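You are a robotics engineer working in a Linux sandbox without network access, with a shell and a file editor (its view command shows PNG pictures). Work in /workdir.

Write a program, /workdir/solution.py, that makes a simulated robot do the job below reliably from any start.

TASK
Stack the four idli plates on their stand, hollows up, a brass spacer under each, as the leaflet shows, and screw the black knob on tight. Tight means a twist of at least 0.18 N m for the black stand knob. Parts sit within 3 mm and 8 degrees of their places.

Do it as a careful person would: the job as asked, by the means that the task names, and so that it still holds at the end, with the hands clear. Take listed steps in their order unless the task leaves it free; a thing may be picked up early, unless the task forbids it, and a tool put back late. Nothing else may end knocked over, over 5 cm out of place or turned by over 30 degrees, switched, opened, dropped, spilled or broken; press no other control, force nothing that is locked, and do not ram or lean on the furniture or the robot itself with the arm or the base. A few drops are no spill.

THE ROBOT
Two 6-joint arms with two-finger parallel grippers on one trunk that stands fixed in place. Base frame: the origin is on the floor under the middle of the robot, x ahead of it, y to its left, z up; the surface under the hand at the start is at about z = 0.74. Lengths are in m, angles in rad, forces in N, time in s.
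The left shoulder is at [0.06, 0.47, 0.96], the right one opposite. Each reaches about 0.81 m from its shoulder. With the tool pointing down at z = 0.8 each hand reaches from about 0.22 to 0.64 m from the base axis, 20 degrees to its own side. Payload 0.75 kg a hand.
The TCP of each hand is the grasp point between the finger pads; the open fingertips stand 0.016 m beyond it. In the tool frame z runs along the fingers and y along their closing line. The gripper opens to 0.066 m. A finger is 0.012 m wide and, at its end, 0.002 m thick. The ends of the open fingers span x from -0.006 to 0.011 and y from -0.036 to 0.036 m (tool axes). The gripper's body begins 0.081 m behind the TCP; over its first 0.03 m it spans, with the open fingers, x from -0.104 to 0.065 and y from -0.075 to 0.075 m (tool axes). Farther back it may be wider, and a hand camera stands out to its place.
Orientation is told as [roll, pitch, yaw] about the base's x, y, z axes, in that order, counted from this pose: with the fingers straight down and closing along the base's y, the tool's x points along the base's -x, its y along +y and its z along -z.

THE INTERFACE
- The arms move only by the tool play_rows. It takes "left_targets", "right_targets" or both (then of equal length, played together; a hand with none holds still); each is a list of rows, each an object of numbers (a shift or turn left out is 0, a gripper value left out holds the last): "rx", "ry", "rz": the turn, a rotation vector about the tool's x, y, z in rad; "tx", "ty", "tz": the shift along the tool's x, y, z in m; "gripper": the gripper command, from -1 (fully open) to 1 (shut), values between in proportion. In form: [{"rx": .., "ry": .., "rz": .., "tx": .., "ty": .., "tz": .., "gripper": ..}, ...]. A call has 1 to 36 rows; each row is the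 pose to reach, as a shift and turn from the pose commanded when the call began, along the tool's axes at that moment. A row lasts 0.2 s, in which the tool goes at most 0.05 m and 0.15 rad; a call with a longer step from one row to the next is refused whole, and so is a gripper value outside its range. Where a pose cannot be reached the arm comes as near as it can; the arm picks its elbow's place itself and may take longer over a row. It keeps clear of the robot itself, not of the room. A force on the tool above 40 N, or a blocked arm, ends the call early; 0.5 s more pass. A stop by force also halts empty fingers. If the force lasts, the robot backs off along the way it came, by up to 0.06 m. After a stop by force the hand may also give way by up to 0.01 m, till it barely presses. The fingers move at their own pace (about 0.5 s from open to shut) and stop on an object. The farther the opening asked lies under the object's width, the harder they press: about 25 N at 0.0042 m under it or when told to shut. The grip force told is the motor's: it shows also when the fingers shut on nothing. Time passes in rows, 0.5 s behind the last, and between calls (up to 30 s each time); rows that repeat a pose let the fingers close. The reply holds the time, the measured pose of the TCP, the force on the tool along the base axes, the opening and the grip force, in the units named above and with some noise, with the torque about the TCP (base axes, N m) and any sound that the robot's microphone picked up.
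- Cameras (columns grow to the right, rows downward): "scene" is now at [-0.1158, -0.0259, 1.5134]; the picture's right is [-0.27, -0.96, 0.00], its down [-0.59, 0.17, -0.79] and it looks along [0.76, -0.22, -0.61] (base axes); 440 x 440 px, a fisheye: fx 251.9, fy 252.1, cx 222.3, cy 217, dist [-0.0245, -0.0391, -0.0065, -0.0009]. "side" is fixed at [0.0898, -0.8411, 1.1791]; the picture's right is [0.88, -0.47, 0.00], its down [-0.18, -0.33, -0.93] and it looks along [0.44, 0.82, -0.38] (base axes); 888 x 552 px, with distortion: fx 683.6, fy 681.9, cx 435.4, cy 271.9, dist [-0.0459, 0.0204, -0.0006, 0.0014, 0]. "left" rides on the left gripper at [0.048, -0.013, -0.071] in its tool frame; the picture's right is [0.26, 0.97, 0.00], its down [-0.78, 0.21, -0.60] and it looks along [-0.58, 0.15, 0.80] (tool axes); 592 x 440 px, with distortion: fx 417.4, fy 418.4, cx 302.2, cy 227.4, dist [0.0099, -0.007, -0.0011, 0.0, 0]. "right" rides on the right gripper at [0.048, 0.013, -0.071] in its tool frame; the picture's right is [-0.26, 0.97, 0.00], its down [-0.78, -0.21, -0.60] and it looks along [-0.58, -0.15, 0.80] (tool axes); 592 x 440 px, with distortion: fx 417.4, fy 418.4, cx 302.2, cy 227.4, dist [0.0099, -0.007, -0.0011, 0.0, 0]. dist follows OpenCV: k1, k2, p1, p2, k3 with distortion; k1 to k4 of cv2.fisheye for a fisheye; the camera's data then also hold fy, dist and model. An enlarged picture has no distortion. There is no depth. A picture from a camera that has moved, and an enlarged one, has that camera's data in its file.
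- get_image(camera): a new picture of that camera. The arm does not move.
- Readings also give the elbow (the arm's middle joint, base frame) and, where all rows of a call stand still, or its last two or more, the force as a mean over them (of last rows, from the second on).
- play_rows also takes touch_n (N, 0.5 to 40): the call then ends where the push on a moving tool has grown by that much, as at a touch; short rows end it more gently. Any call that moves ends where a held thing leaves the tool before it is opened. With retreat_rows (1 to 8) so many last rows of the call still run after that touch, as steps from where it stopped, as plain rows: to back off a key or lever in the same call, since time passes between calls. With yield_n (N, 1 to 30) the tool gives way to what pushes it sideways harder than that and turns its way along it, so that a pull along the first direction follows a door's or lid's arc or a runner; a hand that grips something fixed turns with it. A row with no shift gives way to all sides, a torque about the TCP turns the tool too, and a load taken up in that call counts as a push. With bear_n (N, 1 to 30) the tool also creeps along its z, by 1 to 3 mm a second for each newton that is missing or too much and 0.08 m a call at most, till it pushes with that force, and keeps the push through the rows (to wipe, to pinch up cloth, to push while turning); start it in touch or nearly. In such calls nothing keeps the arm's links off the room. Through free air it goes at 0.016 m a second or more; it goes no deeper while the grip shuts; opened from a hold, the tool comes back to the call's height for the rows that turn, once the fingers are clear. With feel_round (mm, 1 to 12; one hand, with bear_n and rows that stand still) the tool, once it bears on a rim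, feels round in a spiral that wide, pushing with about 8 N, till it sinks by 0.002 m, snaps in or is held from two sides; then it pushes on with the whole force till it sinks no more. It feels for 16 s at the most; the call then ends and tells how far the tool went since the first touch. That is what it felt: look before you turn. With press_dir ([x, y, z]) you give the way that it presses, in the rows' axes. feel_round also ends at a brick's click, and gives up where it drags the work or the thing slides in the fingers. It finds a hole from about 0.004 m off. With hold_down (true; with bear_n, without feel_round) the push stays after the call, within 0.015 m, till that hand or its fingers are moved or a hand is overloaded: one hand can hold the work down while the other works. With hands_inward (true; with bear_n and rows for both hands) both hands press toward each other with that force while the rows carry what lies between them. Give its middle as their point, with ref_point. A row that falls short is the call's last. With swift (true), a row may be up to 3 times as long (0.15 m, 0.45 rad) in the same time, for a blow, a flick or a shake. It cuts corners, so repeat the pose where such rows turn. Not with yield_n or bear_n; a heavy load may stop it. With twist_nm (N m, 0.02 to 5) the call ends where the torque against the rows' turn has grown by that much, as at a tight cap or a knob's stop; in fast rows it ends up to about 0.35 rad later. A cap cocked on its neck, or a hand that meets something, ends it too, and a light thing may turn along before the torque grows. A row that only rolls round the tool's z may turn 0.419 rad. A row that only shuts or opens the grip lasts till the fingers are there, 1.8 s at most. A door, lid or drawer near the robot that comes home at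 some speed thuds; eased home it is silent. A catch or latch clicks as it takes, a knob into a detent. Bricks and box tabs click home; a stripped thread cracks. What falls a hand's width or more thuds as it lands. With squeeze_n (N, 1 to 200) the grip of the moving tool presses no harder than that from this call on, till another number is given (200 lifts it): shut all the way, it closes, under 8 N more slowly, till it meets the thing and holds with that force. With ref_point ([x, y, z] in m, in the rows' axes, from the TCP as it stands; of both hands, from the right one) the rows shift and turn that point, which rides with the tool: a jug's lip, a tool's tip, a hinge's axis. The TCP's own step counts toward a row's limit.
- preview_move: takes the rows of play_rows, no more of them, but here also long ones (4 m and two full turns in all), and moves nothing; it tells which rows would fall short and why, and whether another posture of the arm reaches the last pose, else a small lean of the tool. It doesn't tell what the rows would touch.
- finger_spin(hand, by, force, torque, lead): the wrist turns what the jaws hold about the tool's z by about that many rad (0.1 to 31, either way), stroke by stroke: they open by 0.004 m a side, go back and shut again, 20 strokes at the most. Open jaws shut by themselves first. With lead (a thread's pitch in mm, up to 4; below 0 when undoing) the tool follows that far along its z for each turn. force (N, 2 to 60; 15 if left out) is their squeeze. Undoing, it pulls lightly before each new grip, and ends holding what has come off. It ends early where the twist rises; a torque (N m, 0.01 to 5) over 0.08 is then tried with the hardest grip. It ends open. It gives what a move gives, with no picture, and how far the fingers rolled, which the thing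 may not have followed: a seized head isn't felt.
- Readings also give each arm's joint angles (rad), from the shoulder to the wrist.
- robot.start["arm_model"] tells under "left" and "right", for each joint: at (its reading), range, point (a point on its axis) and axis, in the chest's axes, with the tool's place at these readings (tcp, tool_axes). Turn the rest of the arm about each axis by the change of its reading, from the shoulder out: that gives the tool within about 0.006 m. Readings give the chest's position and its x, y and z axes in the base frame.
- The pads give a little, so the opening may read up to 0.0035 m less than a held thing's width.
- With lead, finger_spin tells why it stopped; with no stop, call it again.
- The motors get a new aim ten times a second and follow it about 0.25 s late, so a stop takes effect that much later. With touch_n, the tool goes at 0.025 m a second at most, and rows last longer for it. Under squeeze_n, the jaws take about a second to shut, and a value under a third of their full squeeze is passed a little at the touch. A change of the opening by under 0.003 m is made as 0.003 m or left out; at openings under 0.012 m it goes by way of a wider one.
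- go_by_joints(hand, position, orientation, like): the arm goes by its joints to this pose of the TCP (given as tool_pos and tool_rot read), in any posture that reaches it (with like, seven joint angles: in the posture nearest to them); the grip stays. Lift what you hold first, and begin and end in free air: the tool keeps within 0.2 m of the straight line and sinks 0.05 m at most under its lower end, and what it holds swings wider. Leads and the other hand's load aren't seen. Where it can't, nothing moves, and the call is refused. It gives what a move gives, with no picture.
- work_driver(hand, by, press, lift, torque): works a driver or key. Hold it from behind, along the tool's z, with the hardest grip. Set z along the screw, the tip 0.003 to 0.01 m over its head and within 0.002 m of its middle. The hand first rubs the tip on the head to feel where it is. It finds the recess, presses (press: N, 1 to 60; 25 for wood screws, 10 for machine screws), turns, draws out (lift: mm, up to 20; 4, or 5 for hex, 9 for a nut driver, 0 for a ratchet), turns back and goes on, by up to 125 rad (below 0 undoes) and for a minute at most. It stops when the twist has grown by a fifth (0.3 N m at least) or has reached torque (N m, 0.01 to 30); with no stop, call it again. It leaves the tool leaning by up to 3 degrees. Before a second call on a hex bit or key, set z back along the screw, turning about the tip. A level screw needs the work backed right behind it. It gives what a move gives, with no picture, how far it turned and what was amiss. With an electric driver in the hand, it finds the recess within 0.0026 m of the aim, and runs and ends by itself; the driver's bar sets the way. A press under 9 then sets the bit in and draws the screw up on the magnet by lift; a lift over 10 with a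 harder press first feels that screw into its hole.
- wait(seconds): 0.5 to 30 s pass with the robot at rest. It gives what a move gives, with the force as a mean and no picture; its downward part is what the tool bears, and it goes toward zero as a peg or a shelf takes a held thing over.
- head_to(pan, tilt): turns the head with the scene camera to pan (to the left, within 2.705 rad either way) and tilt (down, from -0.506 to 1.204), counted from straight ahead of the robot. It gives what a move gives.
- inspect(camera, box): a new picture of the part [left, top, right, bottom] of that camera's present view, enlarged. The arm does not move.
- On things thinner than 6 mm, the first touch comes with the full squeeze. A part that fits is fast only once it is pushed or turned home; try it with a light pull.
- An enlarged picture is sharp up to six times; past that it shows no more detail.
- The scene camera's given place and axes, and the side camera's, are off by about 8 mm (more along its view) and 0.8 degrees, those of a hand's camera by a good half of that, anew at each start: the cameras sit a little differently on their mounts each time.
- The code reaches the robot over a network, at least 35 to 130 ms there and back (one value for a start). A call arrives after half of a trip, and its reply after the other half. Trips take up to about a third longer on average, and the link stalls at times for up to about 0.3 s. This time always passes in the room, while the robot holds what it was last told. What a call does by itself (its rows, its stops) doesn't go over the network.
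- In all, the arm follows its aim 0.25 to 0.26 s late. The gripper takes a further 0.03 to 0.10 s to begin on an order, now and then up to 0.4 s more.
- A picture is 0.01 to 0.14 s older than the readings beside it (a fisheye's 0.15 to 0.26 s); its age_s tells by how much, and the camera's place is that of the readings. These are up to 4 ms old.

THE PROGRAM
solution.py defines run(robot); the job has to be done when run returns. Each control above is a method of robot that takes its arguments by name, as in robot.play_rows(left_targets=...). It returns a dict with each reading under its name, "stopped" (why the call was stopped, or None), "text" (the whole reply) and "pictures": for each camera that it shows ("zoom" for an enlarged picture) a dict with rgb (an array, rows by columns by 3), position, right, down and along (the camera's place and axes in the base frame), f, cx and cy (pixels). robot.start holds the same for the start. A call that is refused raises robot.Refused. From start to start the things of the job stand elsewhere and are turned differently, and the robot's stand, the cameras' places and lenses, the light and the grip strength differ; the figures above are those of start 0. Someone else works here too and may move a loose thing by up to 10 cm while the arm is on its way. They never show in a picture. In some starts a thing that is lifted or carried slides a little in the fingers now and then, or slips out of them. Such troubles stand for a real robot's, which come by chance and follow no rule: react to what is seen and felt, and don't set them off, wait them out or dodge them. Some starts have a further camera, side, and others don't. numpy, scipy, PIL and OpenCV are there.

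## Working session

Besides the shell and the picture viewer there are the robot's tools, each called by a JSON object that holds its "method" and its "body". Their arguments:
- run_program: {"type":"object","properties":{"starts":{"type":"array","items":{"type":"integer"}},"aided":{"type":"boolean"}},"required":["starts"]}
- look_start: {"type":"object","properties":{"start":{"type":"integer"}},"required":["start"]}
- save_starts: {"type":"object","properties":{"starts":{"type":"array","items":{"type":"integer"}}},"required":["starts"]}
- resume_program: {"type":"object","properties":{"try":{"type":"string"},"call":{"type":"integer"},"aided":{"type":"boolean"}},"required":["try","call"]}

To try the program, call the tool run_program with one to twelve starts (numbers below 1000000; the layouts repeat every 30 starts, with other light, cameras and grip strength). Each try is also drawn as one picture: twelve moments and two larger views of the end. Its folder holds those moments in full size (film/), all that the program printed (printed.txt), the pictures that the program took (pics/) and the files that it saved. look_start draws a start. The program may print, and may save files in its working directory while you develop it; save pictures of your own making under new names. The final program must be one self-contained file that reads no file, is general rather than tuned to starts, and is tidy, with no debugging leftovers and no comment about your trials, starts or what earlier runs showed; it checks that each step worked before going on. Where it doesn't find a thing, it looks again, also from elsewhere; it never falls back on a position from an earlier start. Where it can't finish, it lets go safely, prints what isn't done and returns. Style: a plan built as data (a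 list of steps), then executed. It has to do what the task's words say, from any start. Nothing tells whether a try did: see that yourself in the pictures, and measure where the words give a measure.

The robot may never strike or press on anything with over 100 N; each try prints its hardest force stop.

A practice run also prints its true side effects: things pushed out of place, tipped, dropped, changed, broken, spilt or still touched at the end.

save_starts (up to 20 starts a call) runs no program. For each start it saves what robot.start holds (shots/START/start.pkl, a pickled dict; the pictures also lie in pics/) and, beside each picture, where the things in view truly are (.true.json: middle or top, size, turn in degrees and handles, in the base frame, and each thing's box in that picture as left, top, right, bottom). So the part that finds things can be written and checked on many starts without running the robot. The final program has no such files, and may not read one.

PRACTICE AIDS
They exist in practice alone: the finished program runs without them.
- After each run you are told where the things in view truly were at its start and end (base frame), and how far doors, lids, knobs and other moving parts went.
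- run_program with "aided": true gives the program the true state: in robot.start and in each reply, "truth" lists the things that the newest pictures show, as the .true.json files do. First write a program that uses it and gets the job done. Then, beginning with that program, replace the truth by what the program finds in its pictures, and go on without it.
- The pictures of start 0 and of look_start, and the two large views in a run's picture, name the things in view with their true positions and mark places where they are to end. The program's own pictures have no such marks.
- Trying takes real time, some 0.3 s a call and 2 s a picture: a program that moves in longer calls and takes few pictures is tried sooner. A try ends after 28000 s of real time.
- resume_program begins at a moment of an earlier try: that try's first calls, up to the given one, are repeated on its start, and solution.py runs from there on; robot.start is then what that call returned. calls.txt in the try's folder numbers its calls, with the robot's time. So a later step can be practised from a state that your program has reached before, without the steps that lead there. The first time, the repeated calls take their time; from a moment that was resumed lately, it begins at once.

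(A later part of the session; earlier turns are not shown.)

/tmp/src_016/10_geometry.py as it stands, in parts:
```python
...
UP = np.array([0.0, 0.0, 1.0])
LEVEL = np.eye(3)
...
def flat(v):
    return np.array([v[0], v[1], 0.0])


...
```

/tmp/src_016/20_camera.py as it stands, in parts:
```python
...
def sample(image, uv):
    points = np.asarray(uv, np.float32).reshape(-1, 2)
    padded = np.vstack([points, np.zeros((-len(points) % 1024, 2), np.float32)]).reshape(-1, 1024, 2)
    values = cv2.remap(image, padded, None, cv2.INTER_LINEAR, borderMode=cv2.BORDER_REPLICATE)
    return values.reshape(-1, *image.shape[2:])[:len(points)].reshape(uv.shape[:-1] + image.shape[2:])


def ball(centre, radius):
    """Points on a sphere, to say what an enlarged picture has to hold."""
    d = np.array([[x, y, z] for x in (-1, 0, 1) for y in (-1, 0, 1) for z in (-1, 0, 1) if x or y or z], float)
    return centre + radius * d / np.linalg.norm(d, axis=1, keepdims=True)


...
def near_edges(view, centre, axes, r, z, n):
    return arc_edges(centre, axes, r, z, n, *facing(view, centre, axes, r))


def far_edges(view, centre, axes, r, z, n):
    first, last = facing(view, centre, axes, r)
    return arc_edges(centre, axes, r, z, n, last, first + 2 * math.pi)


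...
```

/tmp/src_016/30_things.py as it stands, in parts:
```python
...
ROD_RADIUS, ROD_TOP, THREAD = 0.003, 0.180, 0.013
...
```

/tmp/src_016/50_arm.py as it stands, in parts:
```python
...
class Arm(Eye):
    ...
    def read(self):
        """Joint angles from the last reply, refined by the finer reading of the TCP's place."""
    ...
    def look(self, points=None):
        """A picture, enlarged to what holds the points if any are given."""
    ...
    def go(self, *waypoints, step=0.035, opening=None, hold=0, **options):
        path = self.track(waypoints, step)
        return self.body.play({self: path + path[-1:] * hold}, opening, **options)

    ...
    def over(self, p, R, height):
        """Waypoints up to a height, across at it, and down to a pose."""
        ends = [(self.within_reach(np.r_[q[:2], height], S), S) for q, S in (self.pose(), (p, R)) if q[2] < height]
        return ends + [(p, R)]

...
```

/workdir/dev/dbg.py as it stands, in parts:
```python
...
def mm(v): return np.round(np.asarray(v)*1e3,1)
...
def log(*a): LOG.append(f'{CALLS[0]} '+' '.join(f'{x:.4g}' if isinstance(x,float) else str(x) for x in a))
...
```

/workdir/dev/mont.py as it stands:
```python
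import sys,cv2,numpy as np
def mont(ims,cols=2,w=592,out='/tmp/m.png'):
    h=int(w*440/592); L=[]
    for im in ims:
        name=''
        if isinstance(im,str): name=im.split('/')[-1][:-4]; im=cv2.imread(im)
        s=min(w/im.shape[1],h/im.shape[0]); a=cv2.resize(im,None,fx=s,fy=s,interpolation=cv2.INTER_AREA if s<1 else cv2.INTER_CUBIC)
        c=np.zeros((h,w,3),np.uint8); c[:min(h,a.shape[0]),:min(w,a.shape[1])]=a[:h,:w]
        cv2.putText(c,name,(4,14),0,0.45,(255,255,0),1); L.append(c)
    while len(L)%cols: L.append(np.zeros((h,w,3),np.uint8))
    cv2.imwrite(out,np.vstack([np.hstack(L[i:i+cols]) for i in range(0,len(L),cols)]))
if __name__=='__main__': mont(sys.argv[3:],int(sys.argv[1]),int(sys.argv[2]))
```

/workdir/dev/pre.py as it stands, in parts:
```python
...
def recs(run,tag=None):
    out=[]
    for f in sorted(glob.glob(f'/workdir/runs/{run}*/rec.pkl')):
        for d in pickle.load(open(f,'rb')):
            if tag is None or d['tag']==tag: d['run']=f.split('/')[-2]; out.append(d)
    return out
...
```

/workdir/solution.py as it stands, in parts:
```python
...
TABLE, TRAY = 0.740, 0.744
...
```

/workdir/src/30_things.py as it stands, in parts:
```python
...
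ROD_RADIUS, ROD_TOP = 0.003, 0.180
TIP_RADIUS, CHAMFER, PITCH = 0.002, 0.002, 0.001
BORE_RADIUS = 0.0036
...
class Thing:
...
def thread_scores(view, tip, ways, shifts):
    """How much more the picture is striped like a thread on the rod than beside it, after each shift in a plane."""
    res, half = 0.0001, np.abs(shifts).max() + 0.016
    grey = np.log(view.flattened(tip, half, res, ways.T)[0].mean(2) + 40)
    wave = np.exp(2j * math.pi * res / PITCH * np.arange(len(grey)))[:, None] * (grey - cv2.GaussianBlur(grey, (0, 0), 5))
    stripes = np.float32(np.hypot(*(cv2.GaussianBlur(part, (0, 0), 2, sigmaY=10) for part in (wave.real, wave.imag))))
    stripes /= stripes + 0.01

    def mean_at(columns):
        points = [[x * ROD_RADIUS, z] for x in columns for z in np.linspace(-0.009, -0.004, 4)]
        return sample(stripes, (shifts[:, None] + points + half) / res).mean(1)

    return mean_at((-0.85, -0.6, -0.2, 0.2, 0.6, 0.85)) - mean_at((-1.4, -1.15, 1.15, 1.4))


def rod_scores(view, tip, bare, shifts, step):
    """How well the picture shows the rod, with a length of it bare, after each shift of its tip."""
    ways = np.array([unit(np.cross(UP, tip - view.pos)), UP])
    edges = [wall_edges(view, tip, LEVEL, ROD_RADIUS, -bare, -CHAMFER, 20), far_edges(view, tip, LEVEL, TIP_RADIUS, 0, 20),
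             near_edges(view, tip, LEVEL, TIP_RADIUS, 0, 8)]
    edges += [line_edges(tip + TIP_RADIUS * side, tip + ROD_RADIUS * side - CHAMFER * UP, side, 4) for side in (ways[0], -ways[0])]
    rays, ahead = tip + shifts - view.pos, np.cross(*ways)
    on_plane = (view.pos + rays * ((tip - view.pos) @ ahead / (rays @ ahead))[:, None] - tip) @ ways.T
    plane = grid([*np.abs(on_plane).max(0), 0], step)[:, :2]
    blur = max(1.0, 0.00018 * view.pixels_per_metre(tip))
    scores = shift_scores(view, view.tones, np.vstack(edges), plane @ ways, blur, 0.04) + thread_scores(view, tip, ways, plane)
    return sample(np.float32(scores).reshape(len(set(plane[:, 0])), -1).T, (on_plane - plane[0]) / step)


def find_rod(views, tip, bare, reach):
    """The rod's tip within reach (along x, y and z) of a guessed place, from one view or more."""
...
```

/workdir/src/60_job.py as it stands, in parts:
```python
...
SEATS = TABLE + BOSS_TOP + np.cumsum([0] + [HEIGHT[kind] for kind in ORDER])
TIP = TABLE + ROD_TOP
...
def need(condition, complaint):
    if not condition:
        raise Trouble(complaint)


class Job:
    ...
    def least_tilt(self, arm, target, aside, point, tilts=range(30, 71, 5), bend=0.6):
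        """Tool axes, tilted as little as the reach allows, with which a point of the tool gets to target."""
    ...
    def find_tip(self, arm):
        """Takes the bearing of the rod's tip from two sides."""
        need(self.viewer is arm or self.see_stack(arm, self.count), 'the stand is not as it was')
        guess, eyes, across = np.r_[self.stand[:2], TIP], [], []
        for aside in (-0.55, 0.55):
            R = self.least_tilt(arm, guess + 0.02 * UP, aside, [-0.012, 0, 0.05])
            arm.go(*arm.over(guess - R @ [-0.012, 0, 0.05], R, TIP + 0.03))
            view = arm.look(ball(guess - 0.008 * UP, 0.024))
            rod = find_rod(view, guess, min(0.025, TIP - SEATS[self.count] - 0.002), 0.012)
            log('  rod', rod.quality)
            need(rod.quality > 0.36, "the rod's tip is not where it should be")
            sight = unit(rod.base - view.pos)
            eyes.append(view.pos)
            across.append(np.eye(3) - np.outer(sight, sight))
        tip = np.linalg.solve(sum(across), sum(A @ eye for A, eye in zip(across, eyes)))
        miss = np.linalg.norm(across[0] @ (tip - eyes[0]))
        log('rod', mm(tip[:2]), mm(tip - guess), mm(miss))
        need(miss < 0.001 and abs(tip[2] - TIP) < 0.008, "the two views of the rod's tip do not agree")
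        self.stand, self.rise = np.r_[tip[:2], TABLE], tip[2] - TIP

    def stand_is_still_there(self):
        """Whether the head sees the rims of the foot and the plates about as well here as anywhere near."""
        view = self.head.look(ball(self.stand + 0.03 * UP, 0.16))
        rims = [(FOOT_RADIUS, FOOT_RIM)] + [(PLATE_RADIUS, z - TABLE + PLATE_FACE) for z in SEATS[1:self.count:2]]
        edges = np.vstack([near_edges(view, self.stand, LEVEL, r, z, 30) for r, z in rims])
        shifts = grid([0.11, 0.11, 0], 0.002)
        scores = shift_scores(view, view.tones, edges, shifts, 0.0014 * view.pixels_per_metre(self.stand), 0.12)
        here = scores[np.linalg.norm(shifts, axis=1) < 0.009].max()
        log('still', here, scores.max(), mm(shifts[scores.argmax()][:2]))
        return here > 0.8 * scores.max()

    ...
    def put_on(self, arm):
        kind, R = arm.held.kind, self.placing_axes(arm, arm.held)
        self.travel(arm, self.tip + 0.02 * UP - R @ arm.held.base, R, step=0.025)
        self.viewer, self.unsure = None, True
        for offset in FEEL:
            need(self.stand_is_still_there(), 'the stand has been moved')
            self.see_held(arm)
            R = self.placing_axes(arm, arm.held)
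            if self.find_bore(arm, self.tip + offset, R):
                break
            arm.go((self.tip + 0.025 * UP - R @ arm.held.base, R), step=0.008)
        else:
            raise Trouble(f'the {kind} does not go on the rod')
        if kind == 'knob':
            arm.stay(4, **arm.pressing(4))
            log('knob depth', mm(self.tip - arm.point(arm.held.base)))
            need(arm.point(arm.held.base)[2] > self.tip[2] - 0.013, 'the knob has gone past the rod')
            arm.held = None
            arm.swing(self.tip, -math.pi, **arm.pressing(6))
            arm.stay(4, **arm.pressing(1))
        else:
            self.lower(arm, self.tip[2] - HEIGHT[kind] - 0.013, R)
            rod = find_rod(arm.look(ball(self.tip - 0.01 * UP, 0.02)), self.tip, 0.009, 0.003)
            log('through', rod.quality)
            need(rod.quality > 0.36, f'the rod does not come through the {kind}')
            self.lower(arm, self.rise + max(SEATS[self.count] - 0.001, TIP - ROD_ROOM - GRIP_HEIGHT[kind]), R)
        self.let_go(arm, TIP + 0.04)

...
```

View /tmp/m.png

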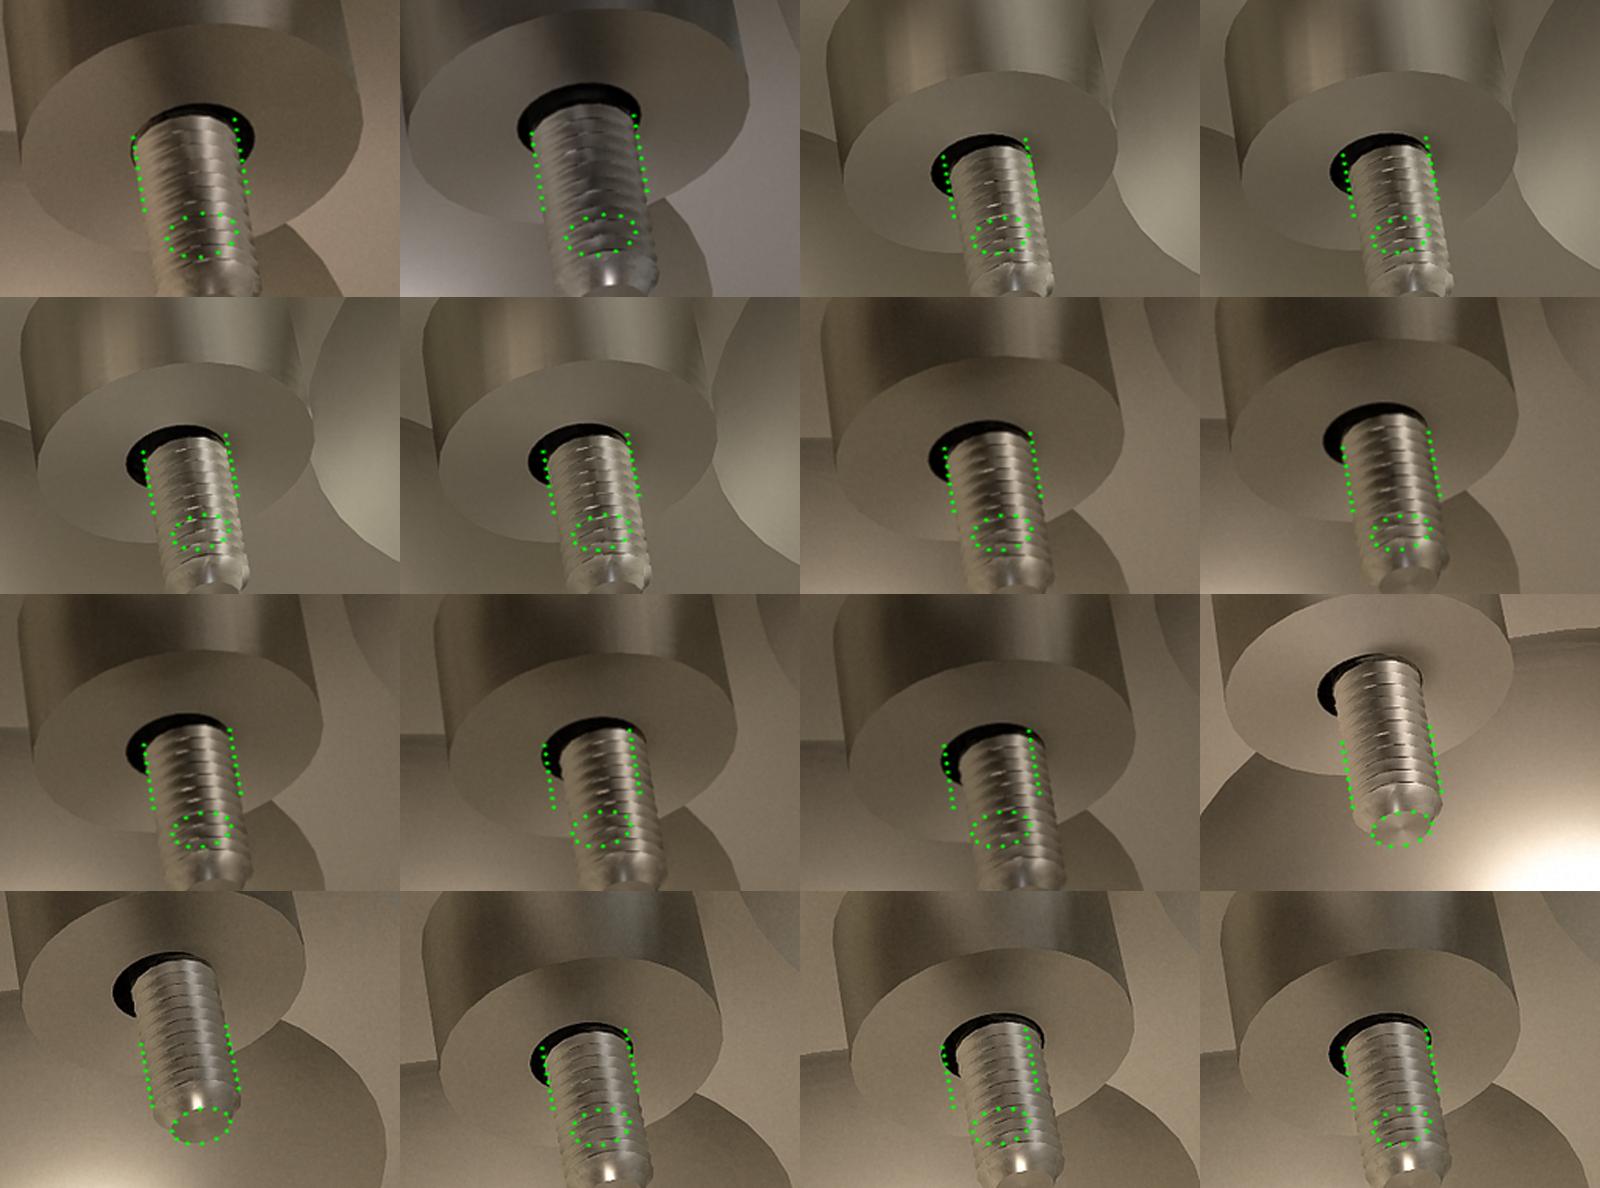

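```bash
cd /workdir && python3 - <<'E'
T='src/30_things.py'
s=open(T).read()
a=s.index('    def mean_at'); b=s.index('def rod_scores')
s=s[:a]+'''    def mean_at(columns, heights):
        points = [[x * ROD_RADIUS, z - drop * math.sqrt(max(1 - x * x, 0))] for x in columns for z in heights]
        return sample(stripes, (shifts[:, None] + points + half) / res).mean(1)

    drop = ROD_RADIUS * (view.pos - tip)[2] / np.linalg.norm(flat(view.pos - tip))
    columns, heights = (-0.85, -0.6, -0.2, 0.2, 0.6, 0.85), np.linspace(-0.01, -0.003, 5)
    return (mean_at(columns, heights) - 0.6 * mean_at((-1.4, -1.15, 1.15, 1.4), heights)
            - 0.4 * mean_at(columns, (0.001, 0.003, 0.005)))


'''+s[b:]
s=s.replace("np.abs(shifts).max() + 0.016","np.abs(shifts).max() + 0.018")
s=s.replace('''far_edges(view, tip, LEVEL, TIP_RADIUS, 0, 20),
             near_edges(view, tip, LEVEL, TIP_RADIUS, 0, 8)]''','''far_edges(view, tip, LEVEL, TIP_RADIUS, 0, 20),
             near_edges(view, tip, LEVEL, ROD_RADIUS, -THREAD, 8)]''')
s=s.replace("TIP_RADIUS, CHAMFER, PITCH = 0.002, 0.002, 0.001","TIP_RADIUS, CHAMFER, THREAD, PITCH = 0.002, 0.002, 0.0121, 0.001")
open(T,'w').write(s)
E
python3 /tmp/a.py | tr '\n' ';' | sed 's/;0/\n0/g; s/  */ /g; s/through/T/g'
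```

```text
016_start1:; 0l 0.98 [-3. 6.4 3.4]; 0r 0.89 [-1.7 -2.6 1.4] | T 0.97 neg 0.38; 1r 0.85 [ 0. -1.3 1.8] neg 0.15 | T 1.25 neg 0.55; 2r 0.88 [ 0. -0.5 1.6] neg 0.30; 2r 0.86 [-0.2 0. 1.5]; 2r 0.93 [-0.6 -0.1 1.5] neg 0.29 | T 0.99 neg 0.39; 3r 0.86 [-0.5 -0.3 1.8] | T 1.23 neg 0.56; 4l 1.26 [0. 1.4 4.1] neg 0.23 | T 1.35 neg 0.38; 5l 1.26 [0.2 1.1 4. ]; 5l 1.25 [0. 1.1 4. ] | T 1.33 neg 0.64; 6l 1.00 [-0.2 0.4 4.2] neg 0.17 | T 1.32 neg 0.42; 7l 0.97 [1. 0.1 2.8] neg 0.17 | T 1.30 neg 0.68; 8r 0.92 [ 0.3 -1.3 1.3] neg 0.18
016_start2:; 0l 1.07 [-0.4 -1.9 -1.8]; 0r 1.00 [-0.5 -0.3 1.4] neg 0.03 | T 0.90 neg 0.47; 1r 1.06 [-0.7 -0.5 1. ]; 1r 1.01 [-1. -0.5 1.3] | T 1.07 neg 0.58; 2r 1.02 [-0.7 -0.6 1.2] | T 0.91 neg 0.43; 3r 1.00 [-0.5 -0.2 1.4] | T 1.39 neg 0.64; 4l 1.24 [-0.7 -0.1 -1.9] | T 1.15 neg 0.47; 5l 1.20 [-0.4 0. -2. ] | T 1.06 neg 0.59; 6l 1.01 [-0.5 0. -2.2] | T 1.28 neg 0.48; 7l 0.89 [-0.7 0.3 -2.4] neg 0.31 | T 1.33 neg 0.63; 8r 0.87 [-0.7 0.8 1.6]
016_start6:; 0l 0.87 [-0.5 -0.9 -0.5]; 0r 1.06 [-2.5 -3.4 1.4] neg 0.02 | T 1.21 neg 0.37; 1r 1.07 [-2.4 -3.1 1.9]; 1r 0.94 [-3. -3.8 0.8]; 1r 1.14 [-2.8 -3.5 1.5] | T 1.30 neg 0.66; 1r 1.11 [-2.6 -2.9 1. ]; 1r 1.13 [-2.5 -3.7 1.1]
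017_start3:; 0l 0.88 [-3.7 2.4 2.1]; 0r 1.02 [-1.6 -0.1 0.4] neg 0.36 | T 1.09 neg 0.41; 1r 1.08 [-1.9 -0.3 1.1] | T 1.22 neg 0.58; 2r 0.86 [-1. -0.2 -0.3] neg 0.02 | T 1.13 neg 0.45; 3r 0.87 [-1.1 0. 0.2] | T 1.33 neg 0.59; 4l 1.24 [-1. 0.8 1.8] | T 1.31 neg 0.44; 5l 1.27 [-1. 0.8 2.1] | T 1.28 neg 0.60; 6l 1.02 [-1. 0.3 1.9] | T 1.28 neg 0.48; 7l 0.92 [-1.7 0.5 2.2] | T 1.36 neg 0.61; 8r 0.84 [-1.6 0.6 0.6]; 8r 0.86 [-1.8 0.7 1. ] neg 0.06; 8r 0.84 [-1.5 0.8 0. ]; 8r 0.88 [-2.3 -0.1 1. ] neg 0.09
017_start4:; 0r 0.78 [-2. -1.5 4. ]; 0r 0.71 [-4. -4.7 4.8]; 0r 0.77 [-4.2 -4.4 4.6]; 0r 0.79 [-3.9 -4.7 4.5]; 0r 0.78 [-3.5 -3.6 5.2]; 0r 0.79 [-3.3 -3.3 5. ]
017_start5:; 0r 1.05 [0.4 0.1 0.1]; 0r 0.91 [-0.2 0.4 0.2] | T 1.14 neg 0.47; 1r 0.82 [-0.2 0.3 0.3] | T 1.16 neg 0.58; 2r 0.90 [-0.5 0. 0.2] | T 1.09 neg 0.46; 3r 0.90 [ 0.1 -0.1 0.1] | T 1.29 neg 0.63; 4l 0.96 [-1.4 -0.9 -1.3] | T 1.23 neg 0.48; 5l 0.94 [-1.4 -0.4 -1.1] neg 0.03; 5l 0.90 [-1.1 -0.8 -1.7] | T 1.37 neg 0.64; 6l 0.79 [-1. 0.3 -1.7] neg 0.26 | T 1.19 neg 0.51; 7l 0.81 [-1.3 0.9 -1.3] | T 1.36 neg 0.67; 8r 0.89 [-0.3 0.5 0.5]; 8r 0.86 [-0.2 1.1 0.4]; 8r 0.92 [-0.1 1. 0. ] neg 0.08; 8r 0.89 [-0.7 0.9 0.3]; 8r 0.90 [-0.6 1. 0.5]
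017_start6:; 0l 1.01 [-2. 0.3 0.5]; 0r 1.12 [-2.5 -3.8 1.1] neg 0.40 | T 1.19 neg 0.43; 1r 1.11 [-2. -3.4 1.1] | T 1.28 neg 0.57; 2r 1.15 [ 0.6 -0.5 1.2] neg 0.05 | T 1.22 neg 0.52; 3r 1.09 [0.5 0.1 1. ] | T 1.34 neg 0.65; 4l 1.10 [-1.1 -0.8 0. ] | T 1.06 neg 0.42; 5l 0.93 [-1.2 -0.3 -0.4] | T 0.97 neg 0.63; 6l 0.90 [-0.8 0.6 0.3] | T 1.33 neg 0.41; 7l 0.87 [-0.7 1. 0.4] | T 1.12 neg 0.62; 8r 0.97 [-0.1 0.4 0.9]
017_start7:; 0r 1.19 [ 0.5 2.8 -2.2]; 0r 1.15 [ 0. 2.8 -2.2] | T 1.11 neg 0.37; 1r 1.18 [ 0.1 3.2 -2.4] | T 1.30 neg 0.37; 2r 1.21 [-0.5 1.6 -2.3]; 2r 1.15 [-0.7 1.9 -2.8] | T 1.13 neg 0.41; 3r 1.17 [ 0.1 2.1 -2.6] | T 1.12 neg 0.42; 4l 1.20 [-0.6 -1.3 -0.7] | T 1.31 neg 0.46; 5l 1.28 [-0.3 -0.8 -1.2] neg 0.26 | T 1.28 neg 0.59; 6l 1.02 [-0.5 0.9 -1.1] | T 1.32 neg 0.52; 7l 0.91 [-0.5 0.8 -1.2] neg 0.24 | T 1.18 neg 0.52; 8r 0.92 [-0.9 1.9 -2.4] neg 0.06; 8r 0.84 [-0.9 1.3 -1.9]; 8r 0.88 [-0.5 1.5 -2.2]; 8r 0.87 [-0.3 2.1 -2.4] neg 0.08; 8r 0.86 [-0.6 1.3 -2.4]
017_start8:; 0r 0.87 [-0.9 -2.1 1.6]; 0r 0.99 [-2.6 -3.2 1.9]; 0r 0.92 [-1.6 -2.5 1.9]; 0r 0.94 [-0.9 -2.3 1.4]; 0r 0.96 [-2.2 -3. 1.5] 0.4539036750793457;
```

View /tmp/m.png

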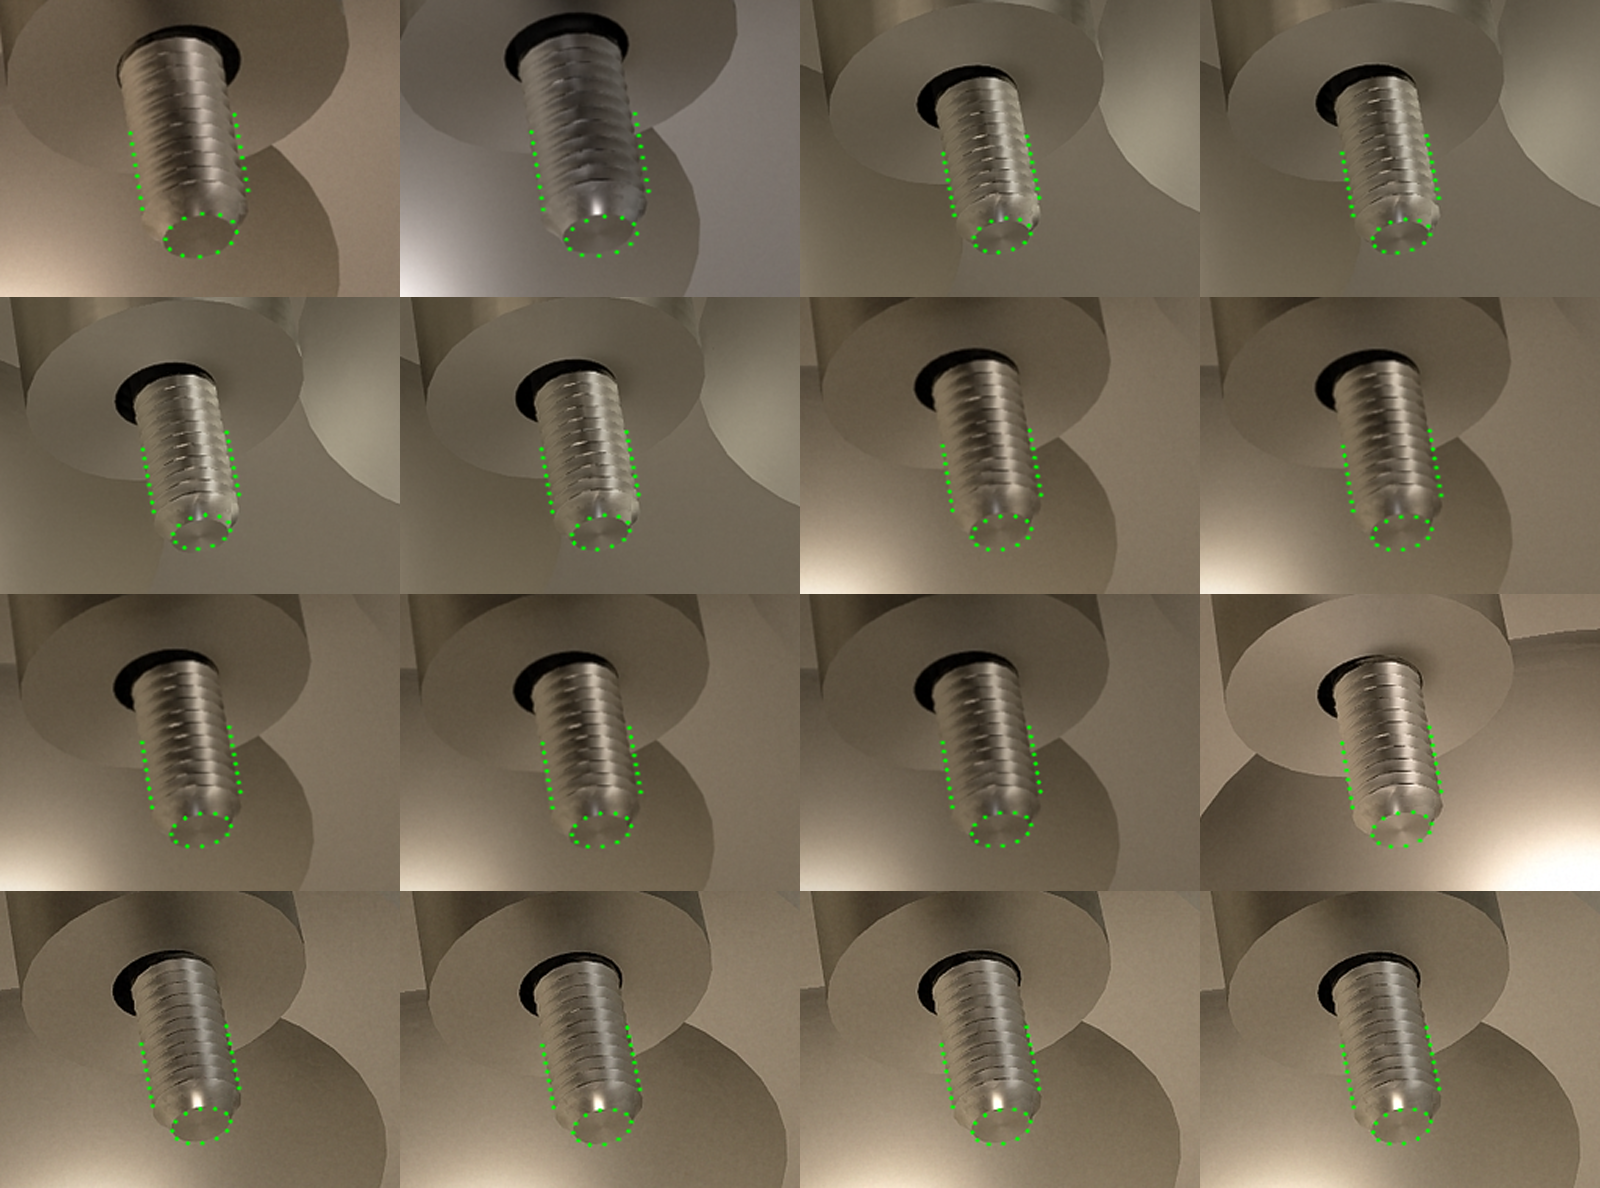

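```bash
cd /workdir && python3 - <<'E'
J='src/60_job.py'
s=open(J).read()
a=s.index('        guess, eyes, across ='); b=s.index('    def stand_is_still_there')
s=s[:a]+'''        guess, views = np.r_[self.stand[:2], TIP], []
        for aside in (-0.55, 0.55):
            R = self.least_tilt(arm, guess + 0.02 * UP, aside, [-0.012, 0, 0.05])
            arm.go(*arm.over(guess - R @ [-0.012, 0, 0.05], R, TIP + 0.03))
            views.append(arm.look(ball(guess - 0.008 * UP, 0.024)))
        rod = find_rod(views, guess, min(0.025, TIP - SEATS[self.count] - 0.004), [0.011, 0.011, 0.008])
        log('rod', mm(rod.base[:2]), mm(rod.base - guess), rod.quality)
        need(rod.quality > 0.55, "the rod's tip is not where it should be")
        self.stand, self.rise = np.r_[rod.base[:2], TABLE], rod.base[2] - TIP

'''+s[b:]
s=s.replace("rod = find_rod(arm.look(ball(self.tip - 0.01 * UP, 0.02)), self.tip, 0.009, 0.003)","rod = find_rod([arm.look(ball(self.tip - 0.01 * UP, 0.02))], self.tip, 0.009, [0.002] * 3)")
s=s.replace("need(rod.quality > 0.36, f'the rod does","need(rod.quality > 0.77, f'the rod does")
open(J,'w').write(s)
E
sed -n '/^416 rod/,/^450/p' runs/017_start3/log.txt | cut -c1-130; grep -n "survey\|TROUBLE" runs/017_start3/log.txt | tail -7 | cut -c1-200; echo;  sed -n '/^473 rod/,/^540/p' runs/017_start7/log.txt | cut -c1-130
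```

```text
416 rod [301.4 -14. ] [-1.3  0.8 -3.1] 0
418 look knob [ 2.9 -1.6 -3.3] [-0.01  0.02] 0.7656
418 grip 0 0 0 [ 0.23  0.6   1.71 -0.03  0.82 -0.05] [ 1.09  0.59  1.   -0.03  1.54 -0.05]
420 close [-0.3  0.9 -0.1] 0.6406
424 settle [-0.4 -0.5  0.8]
425 width 0.0301
427 held [-0.4 -0.2  0.3] [-0.05 -0.64  0.  ] 0.8413 0.0301
429 still 0.6113 0.6113 [0. 0.]
430 held [-0.1 -0.1  0.1] [ 0.19 -0.31  0.  ] 0.7419 0.0301
435 hover [ 0.4 -0.2 -0.4]
435   press [ 0.4 -0.2 -4.4] [0.0, 0.6, 0.2]
436   press [ 0.4  0.1 -1.3] [2.4, 4.9, 2.2]
437   press [ 0.4  0.2 -0.7] [0.2, 1.7, 2.0]
438   press [ 0.4 -0.   1.6] [1.1, 1.9, 2.3]
439   press [ 0.4 -0.5  3.3] [1.1, 1.2, 7.2]
440   press [ 0.4 -0.5  3.3] [-3.5, -4.6, 5.7]
441   press [ 0.3 -0.5  3.3] [-1.0, -0.6, 11.0]
442   press [ 0.3 -0.5  3.4] [-0.1, 2.6, 12.6]
443   press [ 0.2 -0.7  3.5] [-0.9, 2.0, 17.1]
446 still 0.6068 0.6068 [ 0. -4.]
447 held [-0.4 -0.  -0.3] [ 1.55 -1.13  0.  ] 0.8361 0.0301
454 hover [0.2 0.3 0.5]
454   press [ 0.2  0.3 -3.5] [0.5, 1.1, 3.8]
455   press [-0.2 -0.3 -3.4] [2.4, 5.5, 11.8]
456   press [-0.4 -0.8 -3.1] [3.1, 5.0, 12.1]
457   press [-0.3 -0.5 -3.2] [-4.0, -7.3, 6.2]
458   press [-0.4 -0.6 -3.1] [2.8, 5.3, 15.1]
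459   press [-0.4 -0.7 -3. ] [0.2, 1.3, 12.9]
462 still 0.598 0.598 [ 0. -4.]
463 held [ 0.  -0.1  0.2] [-0.8   0.08 -0.  ] 0.7742 0.0301
467 hover [ 0.2 -0.   0.3]
467   press [ 0.2 -0.  -3.7] [7.0, 13.0, 0.7]
468   press [ 0.1 -0.1 -3.2] [3.6, 5.6, 0.1]
469   press [ 0.1 -0.2 -3.2] [5.7, 9.1, 6.7]
470   press [ 0.  -0.3 -3.1] [5.4, 8.3, 8.4]
471   press [-0.1 -0.5 -3.1] [4.1, 7.7, 9.7]
472   press [-0.1 -0.5 -3.1] [-2.0, -3.9, 4.4]
475 still 0.5989 0.5989 [ 0. -4.]
476 held [ 0.3 -0.2  0. ] [-1.12 -0.15  0.  ] 0.7377 0.0301
481 hover [-0.3  0.1  0.3]
481   press [-0.3  0.1 -3.7] [3.3, 5.9, -0.6]
482   press [-0.6 -0.4 -3.3] [6.2, 12.1, 3.3]
483   press [-0.5 -0.3 -3.1] [5.5, 11.6, 6.4]
484   press [ 0.1  0.8 -3.3] [-1.5, -3.7, -0.1]
485   press [ 0.1  0.7 -3.2] [0.5, 0.6, 5.2]
486   press [-0.4 -0.4 -3.1] [-0.3, -1.0, 7.1]
489 still 0.5994 0.5994 [ 0. -4.]
490 held [ 0.3 -0.1 -0. ] [-0.88 -0.01 -0.  ] 0.7833 0.0301
494 hover [-0.4 -0.2  0.7]
494   press [-0.4 -0.2 -3.3] [6.5, 10.7, -0.5]
495   press [-0.2 -0.4 -3.3] [7.8, 11.2, 1.8]
496   press [-0.2 -0.4 -3.2] [7.7, 10.1, 3.6]
497   press [-0.3 -0.2 -3.2] [3.8, 5.9, 3.7]
498   press [-0.5 -0.3 -3.1] [3.8, 7.1, 8.8]
499   press [-0.1  0.2 -2.7] [-0.9, -1.1, 2.0]
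502 still 0.6043 0.6043 [ 0. -4.]
503 held [0. 0. 0.] [-0.08  0.18  0.  ] 0.7705 0.0301
505 hover [-0.3 -0.3 -0.5]
505   press [-0.3 -0.3 -4.5] [-0.5, 0.0, 3.4]
506   press [-0.5  0.  -3.2] [2.1, 4.1, 10.8]
507   press [-0.6 -0.2 -3. ] [2.5, 2.9, 11.6]
508   press [-1.  -0.9 -3.1] [3.0, 5.6, 14.2]
509   press [-0.9 -0.9 -3.1] [-0.8, -1.9, 9.5]
510   press [-0.9 -0.8 -3. ] [3.5, 7.8, 16.3]
513 still 0.6025 0.6025 [ 0. -4.]
514 held [ 0.6  0.1 -0.1] [-1.68  1.35  0.  ] 0.8197 0.0301
517 hover [-0.3 -0.4  0.6]
517   press [-0.3 -0.4 -3.4] [4.8, 9.5, -0.2]
518   press [-0.1  0.2 -3.1] [5.1, 10.5, 4.5]
519   press [-0.2  0.2 -3.1] [5.3, 8.1, 8.6]
520   press [-0.1  0.1 -3. ] [3.3, 6.1, 10.5]
521   press [-0.2  0.1 -3.1] [-2.1, -4.5, 5.7]
522   press [-0.2  0.1 -3.1] [0.9, 0.3, 8.6]
525 still 0.611 0.611 [ 0. -4.]
526 held [ 0.1 -0.1  0. ] [-0.58  0.05  0.  ] 0.7541 0.0301
528 hover [0.2 0.1 1. ]
528   press [ 0.2  0.1 -3. ] [7.4, 11.6, 0.1]
529   press [ 0.2  0.1 -2.5] [6.6, 10.3, 2.5]
530   press [-0.   0.3 -2.4] [5.1, 8.7, 6.2]
531   press [-0.2  0.5 -2. ] [3.3, 5.4, 7.1]
532   press [-0.3  0.5 -1.9] [2.2, 4.8, 9.6]
533   press [-0.4  0.6 -1.4] [0.4, -1.0, 7.7]
534   press [-0.4  0.6 -1.4] [-3.8, -8.3, 4.5]
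535   press [-0.5  0.5 -1.2] [-6.2, -10.4, 7.1]
537 TROUBLE set the knob on the rod the knob does not go on the rod 10
553 survey [303.1 -17.4 740. ] [('knob', array([ 482.9, -374.8]), 0.92)]
555 top plate [ 0.3 -0.4 -0.7] [0.08 0.14] -0.34 12
556 top knob [ 3.4 -3.4  1.2] 0.1719
558 top plate [-0.4  1.  -0.4] [ 0.23 -0.  ] -0.31 12
559 top knob [-2.7 -0.6  2. ] 0.09375
561 top plate [-0.3 -0.8 -0.4] [0.11 0.12] -0.36 12
562 top knob [-0.5  0.2  1.5] 0.125
564 top plate [ 0.3  0.1 -0.3] [0.1  0.07] -0.34 12
566   rod 0.5997
568   rod 0.4087
568 rod [301.1 -17.5] [-2.3 -0.2 -2.3] 0
570 look knob [ 3.4 -1.4 -3.2] [-0.01  0.03] 0.75
570 grip 0 0 0 [ 0.23  0.59  1.72 -0.03  0.82 -0.05] [ 1.09  0.58  1.02 -0.03  1.53 -0.05]
572 close [-0.1  1.   0.1] 0.6406
584 settle [ 0.9 -0.1  0.5]
585 width 0.0301
587 held [-0.4 -0.2 -0.1] [-0.14 -0.6   0.  ] 0.8226 0.0301
589 still 0.6013 0.6013 [0. 0.]
590 held [-0.2 -0.   0.1] [ 0.42 -0.32 -0.  ] 0.7581 0.0301
592 hover [-0.1 -0.3  0.9]
592   press [-0.1 -0.3 -3.1] [0.6, 1.4, 2.8]
593   press [ 0.1 -0.7  1.3] [1.5, 3.5, 2.7]
594   press [ 0.5 -0.7  4. ] [0.3, 2.5, 0.9]
595   press [ 0.5 -0.7  4. ] [-2.3, -3.3, 5.3]
596   press [ 0.5 -0.8  4.1] [-0.1, 0.1, 9.2]
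597   press [ 0.3 -0.9  4.1] [1.3, 3.0, 12.8]
598   press [ 0.3 -0.8  4.1] [-0.2, 2.6, 12.2]
601 still 0.601 0.601 [-2. -6.]
602 held [-0.4  0.  -0.1] [ 1.8  -1.42 -0.  ] 0.7377 0.0302
606 hover [ 0.3 -0.2 -0.4]
606   press [ 0.3 -0.2 -4.4] [-1.5, -2.2, 0.2]
607   press [ 0.3  0.1 -3. ] [1.3, 3.4, 5.4]
608   press [ 0.2 -0.  -2.9] [0.6, 1.5, 9.2]
609   press [-0.  -0.2 -2.8] [0.1, 1.3, 11.1]
610   press [-0.4 -0.8 -2.4] [0.7, 2.3, 12.8]
611   press [-1.  -1.9 -1.9] [-0.3, -1.2, 10.3]
612   press [-1.1 -1.9 -1.8] [0.0, 0.1, 11.6]
613   press [-1.  -1.7 -1.8] [0.5, 0.7, 12.0]
616 still 0.6021 0.6021 [-2. -8.]
617 held [ 0.9 -0.2  0.2] [-3.92  1.76 -0.  ] 0.8387 0.0302
620 hover [ 0.1 -0.1  0.6]
620   press [ 0.1 -0.1 -3.4] [4.7, 10.0, 1.4]
621   press [ 0.  -0.7 -2.2] [6.2, 11.1, 2.3]
622   press [-0.2 -1.2 -2.3] [5.5, 10.7, 4.9]
623   press [-0.3 -1.3 -2.3] [0.7, 1.2, 0.5]
624   press [-0.4 -1.1 -2.3] [0.2, 2.4, 3.8]
625   press [-0.   0.2 -2.4] [-2.0, -4.7, 0.6]
628 still 0.6038 0.6038 [-2. -8.]
629 held [ 1.1 -0.2  0.1] [-4.44  1.71 -0.  ] 0.7031 0.0303
642 hover [-0.  -0.5  0. ]
642   press [-0.  -0.5 -4. ] [-0.9, -2.2, -1.2]
643   press [-0.3  0.1 -3.5] [1.0, 1.5, 2.3]
644   press [-0.4 -0.  -2.3] [-1.1, -0.4, 3.1]
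645   press [-1.1 -0.9 -2. ] [0.6, -0.2, 5.7]
646   press [-1.2 -1.1 -1.8] [0.2, 1.2, 7.2]
647   press [-1.2 -1.3 -1.8] [1.8, 3.5, 9.7]
648   press [-1.  -0.9 -1.8] [-0.2, -1.0, 8.3]
651 still 0.6122 0.6122 [-2. -8.]
652 held [ 0.6  0.2 -0.3] [-1.38  1.2  -0.  ] 0.8095 0.0303
663 hover [ 0.1  0.3 -0.5]
663   press [ 0.1  0.3 -4.5] [0.6, -0.9, -3.0]
664   press [-1.  -1.6 -5. ] [2.8, 3.9, 0.1]
665   press [-0.3 -0.8 -4.5] [1.3, 3.1, 0.5]
666   press [-0.  -0.4 -4.1] [2.4, 3.6, 2.1]
667   press [ 0.2 -0.3 -2.2] [1.6, 4.1, 5.1]
668   press [-0.5 -1.2 -2. ] [0.5, 0.6, 5.4]
669   press [-0.4 -1.1 -2.1] [-2.0, -2.0, 4.1]
670   press [-0.3 -1.  -2. ] [1.8, 3.5, 8.5]
671   press [-0.5 -1.  -1.9] [1.7, 1.8, 9.0]
674 still 0.6122 0.6122 [-2. -8.]
675 held [0.4 0.1 0.1] [-1.83  1.34 -0.  ] 0.7812 0.0303
682 hover [ 0.1 -0.1  0.2]
682   press [ 0.1 -0.1 -3.8] [1.4, 4.5, -2.4]
683   press [-0.3 -1.  -4. ] [4.5, 9.1, 0.8]
684   press [-0.3 -0.1 -1.9] [4.0, 8.4, 3.1]
685   press [-0.3  0.  -1.9] [1.9, 2.9, 2.6]
686   press [-0.6 -0.7 -1.8] [2.7, 5.1, 7.5]
687   press [-1.1 -1.6 -1.3] [3.8, 6.0, 8.2]
688   press [-1.  -1.6 -1.3] [5.3, 9.9, 9.2]
691 still 0.6166 0.6166 [-2. -8.]
692 held [ 1.   0.1 -0.2] [-3.54  2.19 -0.  ] 0.8125 0.0303
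698 hover [-0.1  0.2 -0.9]
698   press [-0.1  0.2 -4.9] [-0.2, 2.9, -3.1]
699   press [-0.5 -0.6 -3.6] [1.9, 3.0, -0.5]
700   press [-0.4  0.9 -3.4] [-0.6, -2.4, 0.1]
701   press [-0.5  0.6 -2.8] [-0.6, -0.7, 2.0]
702   press [-0.9 -0.7 -1.7] [1.6, 2.7, 7.5]
703   press [-1.  -0.8 -1.7] [-2.1, -2.3, 5.1]
704   press [-1.1 -1.1 -1.5] [3.7, 4.6, 10.3]
705   press [-1.1 -1.2 -1.5] [1.7, 1.6, 8.3]
706   press [-0.9 -1.  -1.5] [0.3, 0.7, 8.8]
709 still 0.625 0.625 [-2. -8.]
710 held [ 0.8  0.1 -0.4] [-2.48  1.44  0.  ] 0.9219 0.0303
718 hover [ 0.   0.  -0.9]
718   press [ 0.   0.  -4.9] [3.5, 7.1, 0.0]
719   press [-0.7 -0.5 -4.7] [3.7, 5.5, 1.7]
720   press [-1.2 -0.6 -3.4] [2.0, 4.3, 0.8]
721   press [-0.   0.4 -2.4] [-0.9, -0.7, 0.0]
722   press [ 0.1  0.4 -2.2] [-0.3, -1.7, 1.8]
723   press [-0.2 -0.  -2. ] [-2.0, -3.5, 4.4]
724   press [-0.7 -0.9 -2.2] [-0.7, -0.9, 6.4]
725   press [-1.1 -1.7 -2. ] [1.1, 1.1, 9.9]
727 TROUBLE set the knob on the rod the knob does not go on the rod 10
759 survey [300.5 -24.3 740. ] []
761 top plate [ 0.2 -0.7 -0.7] [0.09 0.16] 0.97 12
762 top knob [ 3.3 -3.   1.4] 0.1562
764 top plate [-0.4  0.9 -0.2] [0.26 0.01] 1.09 12
765 top knob [ 3.3  2.9 -0.2] 0.1406
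767 top plate [-0.6 -0.8 -0.3] [0.05 0.2 ] 1.15 12
768 top knob [ 3.2 -1.4 -2.7] 0.1719
815 TROUBLE set the knob on the rod no loose knob is to be seen 12
815 ===== let go 806.6
247:400 TROUBLE set the knob on the rod the two views of the rod's tip do not agree 13
248:410 survey [302.7 -14.5 740. ] [('knob', array([ 485.4, -374.3]), 0.94)]
336:537 TROUBLE set the knob on the rod the knob does not go on the rod 10
337:553 survey [303.1 -17.4 740. ] [('knob', array([ 482.9, -374.8]), 0.92)]
439:727 TROUBLE set the knob on the rod the knob does not go on the rod 10
440:759 survey [300.5 -24.3 740. ] []
447:815 TROUBLE set the knob on the rod no loose knob is to be seen 12

473 rod [386.8 -43.7] [ 0.5  2.2 -6.6] 0.3
475 look knob [-0.3  1.2  1.5] [-0.01  0.  ] 0.9531
475 grip 0.1892 0 0 [ 0.05  0.65  1.59 -0.05  0.9  -0.03] [ 0.93  0.69  0.84 -0.05  1.61 -0.03]
477 close [-0.1  0.6 -0.5] 0.875
481 settle [-0.5 -0.6  0.6]
482 width 0.0302
484 held [ 0.1  0.5 -0.1] [ 0.33 -0.27 -0.  ] 0.8814 0.0302
486 still 0.5509 0.5509 [ 2. -2.]
487 held [ 0.  -0.1 -0. ] [-0.14 -0.19 -0.  ] 0.8814 0.0302
500 hover [ 6.  -1.4  5.6]
500   press [ 6.  -1.4  1.6] [5.0, 3.8, 5.7]
501   press [ 6.  -2.3  1.4] [1.2, 1.8, 2.9]
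502   press [ 4.5 -4.2  1.6] [2.9, 6.4, 8.7]
503   press [ 4.5 -4.2  1.6] [-0.1, 2.8, 8.3]
504   press [ 4.3 -4.3  1.6] [1.2, 5.5, 13.3]
505   press [ 4.3 -4.1  1.6] [-11.8, -7.8, 7.1]
508 still 0.3338 0.5886 [ 14. -14.]
508 TROUBLE set the knob on the rod the stand has been moved 13
524 survey [396.3 -57.3 740. ] [('knob', array([ 523.5, -451.4]), 0.98)]
526 top plate [ 2.2  0.5 -2.1] [0.12 0.31] -2.43 12
527 top knob [-0.9  1.   8.4] 0.0625
529 top plate [ 2.3  0.8 -2.3] [0.16 0.4 ] -2.37 12
530 top knob [ 3.9 -2.7  2.9] 0.2188
532 top plate [ 1.7  0.9 -2. ] [0.01 0.25] -2.36 12
533 top knob [-0.3 -1.6  3. ] 0.0625
535 top plate [ 2.4  0.8 -2.1] [0.05 0.31] -2.41 12
537   rod 0.6148
539   rod 0.4004
539 rod [391.5 -58.3] [-7.1 -1.7 -3.8] 3.3
539 TROUBLE set the knob on the rod the two views of the rod's tip do not agree 13
549 survey [396.3 -57.3 740. ] [('knob', array([ 523.4, -451.4]), 1.0)]
551 top plate [ 1.8  0.5 -2.3] [0.24 0.33] 0.43 12
553   rod 0.6052
555   rod 0.4119
555 rod [391.6 -58.2] [-6.6 -1.4 -4.4] 3.5
555 TROUBLE set the knob on the rod the two views of the rod's tip do not agree 13
565 survey [396.3 -57.3 740. ] [('knob', array([ 523.5, -451.4]), 1.0)]
567 top plate [ 2.1 -0.1 -2.3] [0.2  0.38] 0.36 12
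569   rod 0.6155
571   rod 0.4077
571 rod [392.  -58.2] [-6.4 -0.8 -4.4] 3.6
571 TROUBLE set the knob on the rod the two views of the rod's tip do not agree 13
581 survey [396.3 -57.3 740. ] [('knob', array([ 523.5, -451.4]), 1.0)]
583 top plate [ 2.2  0.6 -2. ] [0.14 0.25] 0.55 12
585   rod 0.6282
587   rod 0.4002
587 rod [391.8 -58.2] [-6.7 -1.5 -4.5] 3.4
587 TROUBLE set the knob on the rod the two views of the rod's tip do not agree 13
587 ===== let go 586.3
```

```bash
cd /workdir && cat > /tmp/a.py <<'E'
exec(open('/workdir/dev/pre.py').read())
R=[d for d in recs('017_start3') if d['call']>700]
print([(d['call'],d['tag'],d['side'][0],d['loc'].get('kind')) for d in R if d['tag'] not in('see_held','stand_is_still_there')])
E
python3 /tmp/a.py
```

```text
[(748, 'aim', 'h', None), (749, 'table', 'h', None), (750, 'table', 'h', None), (751, 'table', 'h', None), (752, 'table', 'h', None), (753, 'find', 'h', 'plate'), (754, 'find', 'h', 'knob'), (755, 'find', 'h', 'knob'), (756, 'find', 'h', 'knob'), (757, 'find', 'h', 'knob'), (758, 'find', 'h', 'knob'), (759, 'find', 'h', 'knob'), (761, 'see_stack', 'r', None), (762, 'see_stack', 'r', 'knob'), (764, 'see_stack', 'r', 'knob'), (765, 'see_stack', 'r', 'knob'), (767, 'see_stack', 'r', 'knob'), (768, 'see_stack', 'r', 'knob'), (771, 'table', 'l', None), (772, 'find', 'l', 'knob'), (773, 'find', 'l', 'knob'), (774, 'find', 'l', 'knob'), (775, 'find', 'l', 'knob'), (776, 'find', 'l', 'knob'), (777, 'find', 'l', 'knob'), (779, 'table', 'l', None), (780, 'find', 'l', 'knob'), (781, 'find', 'l', 'knob'), (782, 'find', 'l', 'knob'), (783, 'find', 'l', 'knob'), (784, 'find', 'l', 'knob'), (786, 'table', 'l', None), (787, 'find', 'l', 'knob'), (788, 'find', 'l', 'knob'), (789, 'find', 'l', 'knob'), (790, 'find', 'l', 'knob'), (791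, 'find', 'l', 'knob'), (792, 'find', 'l', 'knob'), (795, 'table', 'r', None), (796, 'find', 'r', 'knob'), (797, 'find', 'r', 'knob'), (798, 'find', 'r', 'knob'), (799, 'find', 'r', 'knob'), (800, 'find', 'r', 'knob'), (802, 'table', 'r', None), (803, 'find', 'r', 'knob'), (804, 'find', 'r', 'knob'), (805, 'find', 'r', 'knob'), (806, 'find', 'r', 'knob'), (807, 'find', 'r', 'knob'), (809, 'table', 'r', None), (810, 'find', 'r', 'knob'), (811, 'find', 'r', 'knob'), (812, 'find', 'r', 'knob'), (813, 'find', 'r', 'knob'), (814, 'find', 'r', 'knob'), (815, 'find', 'r', 'knob')]
```

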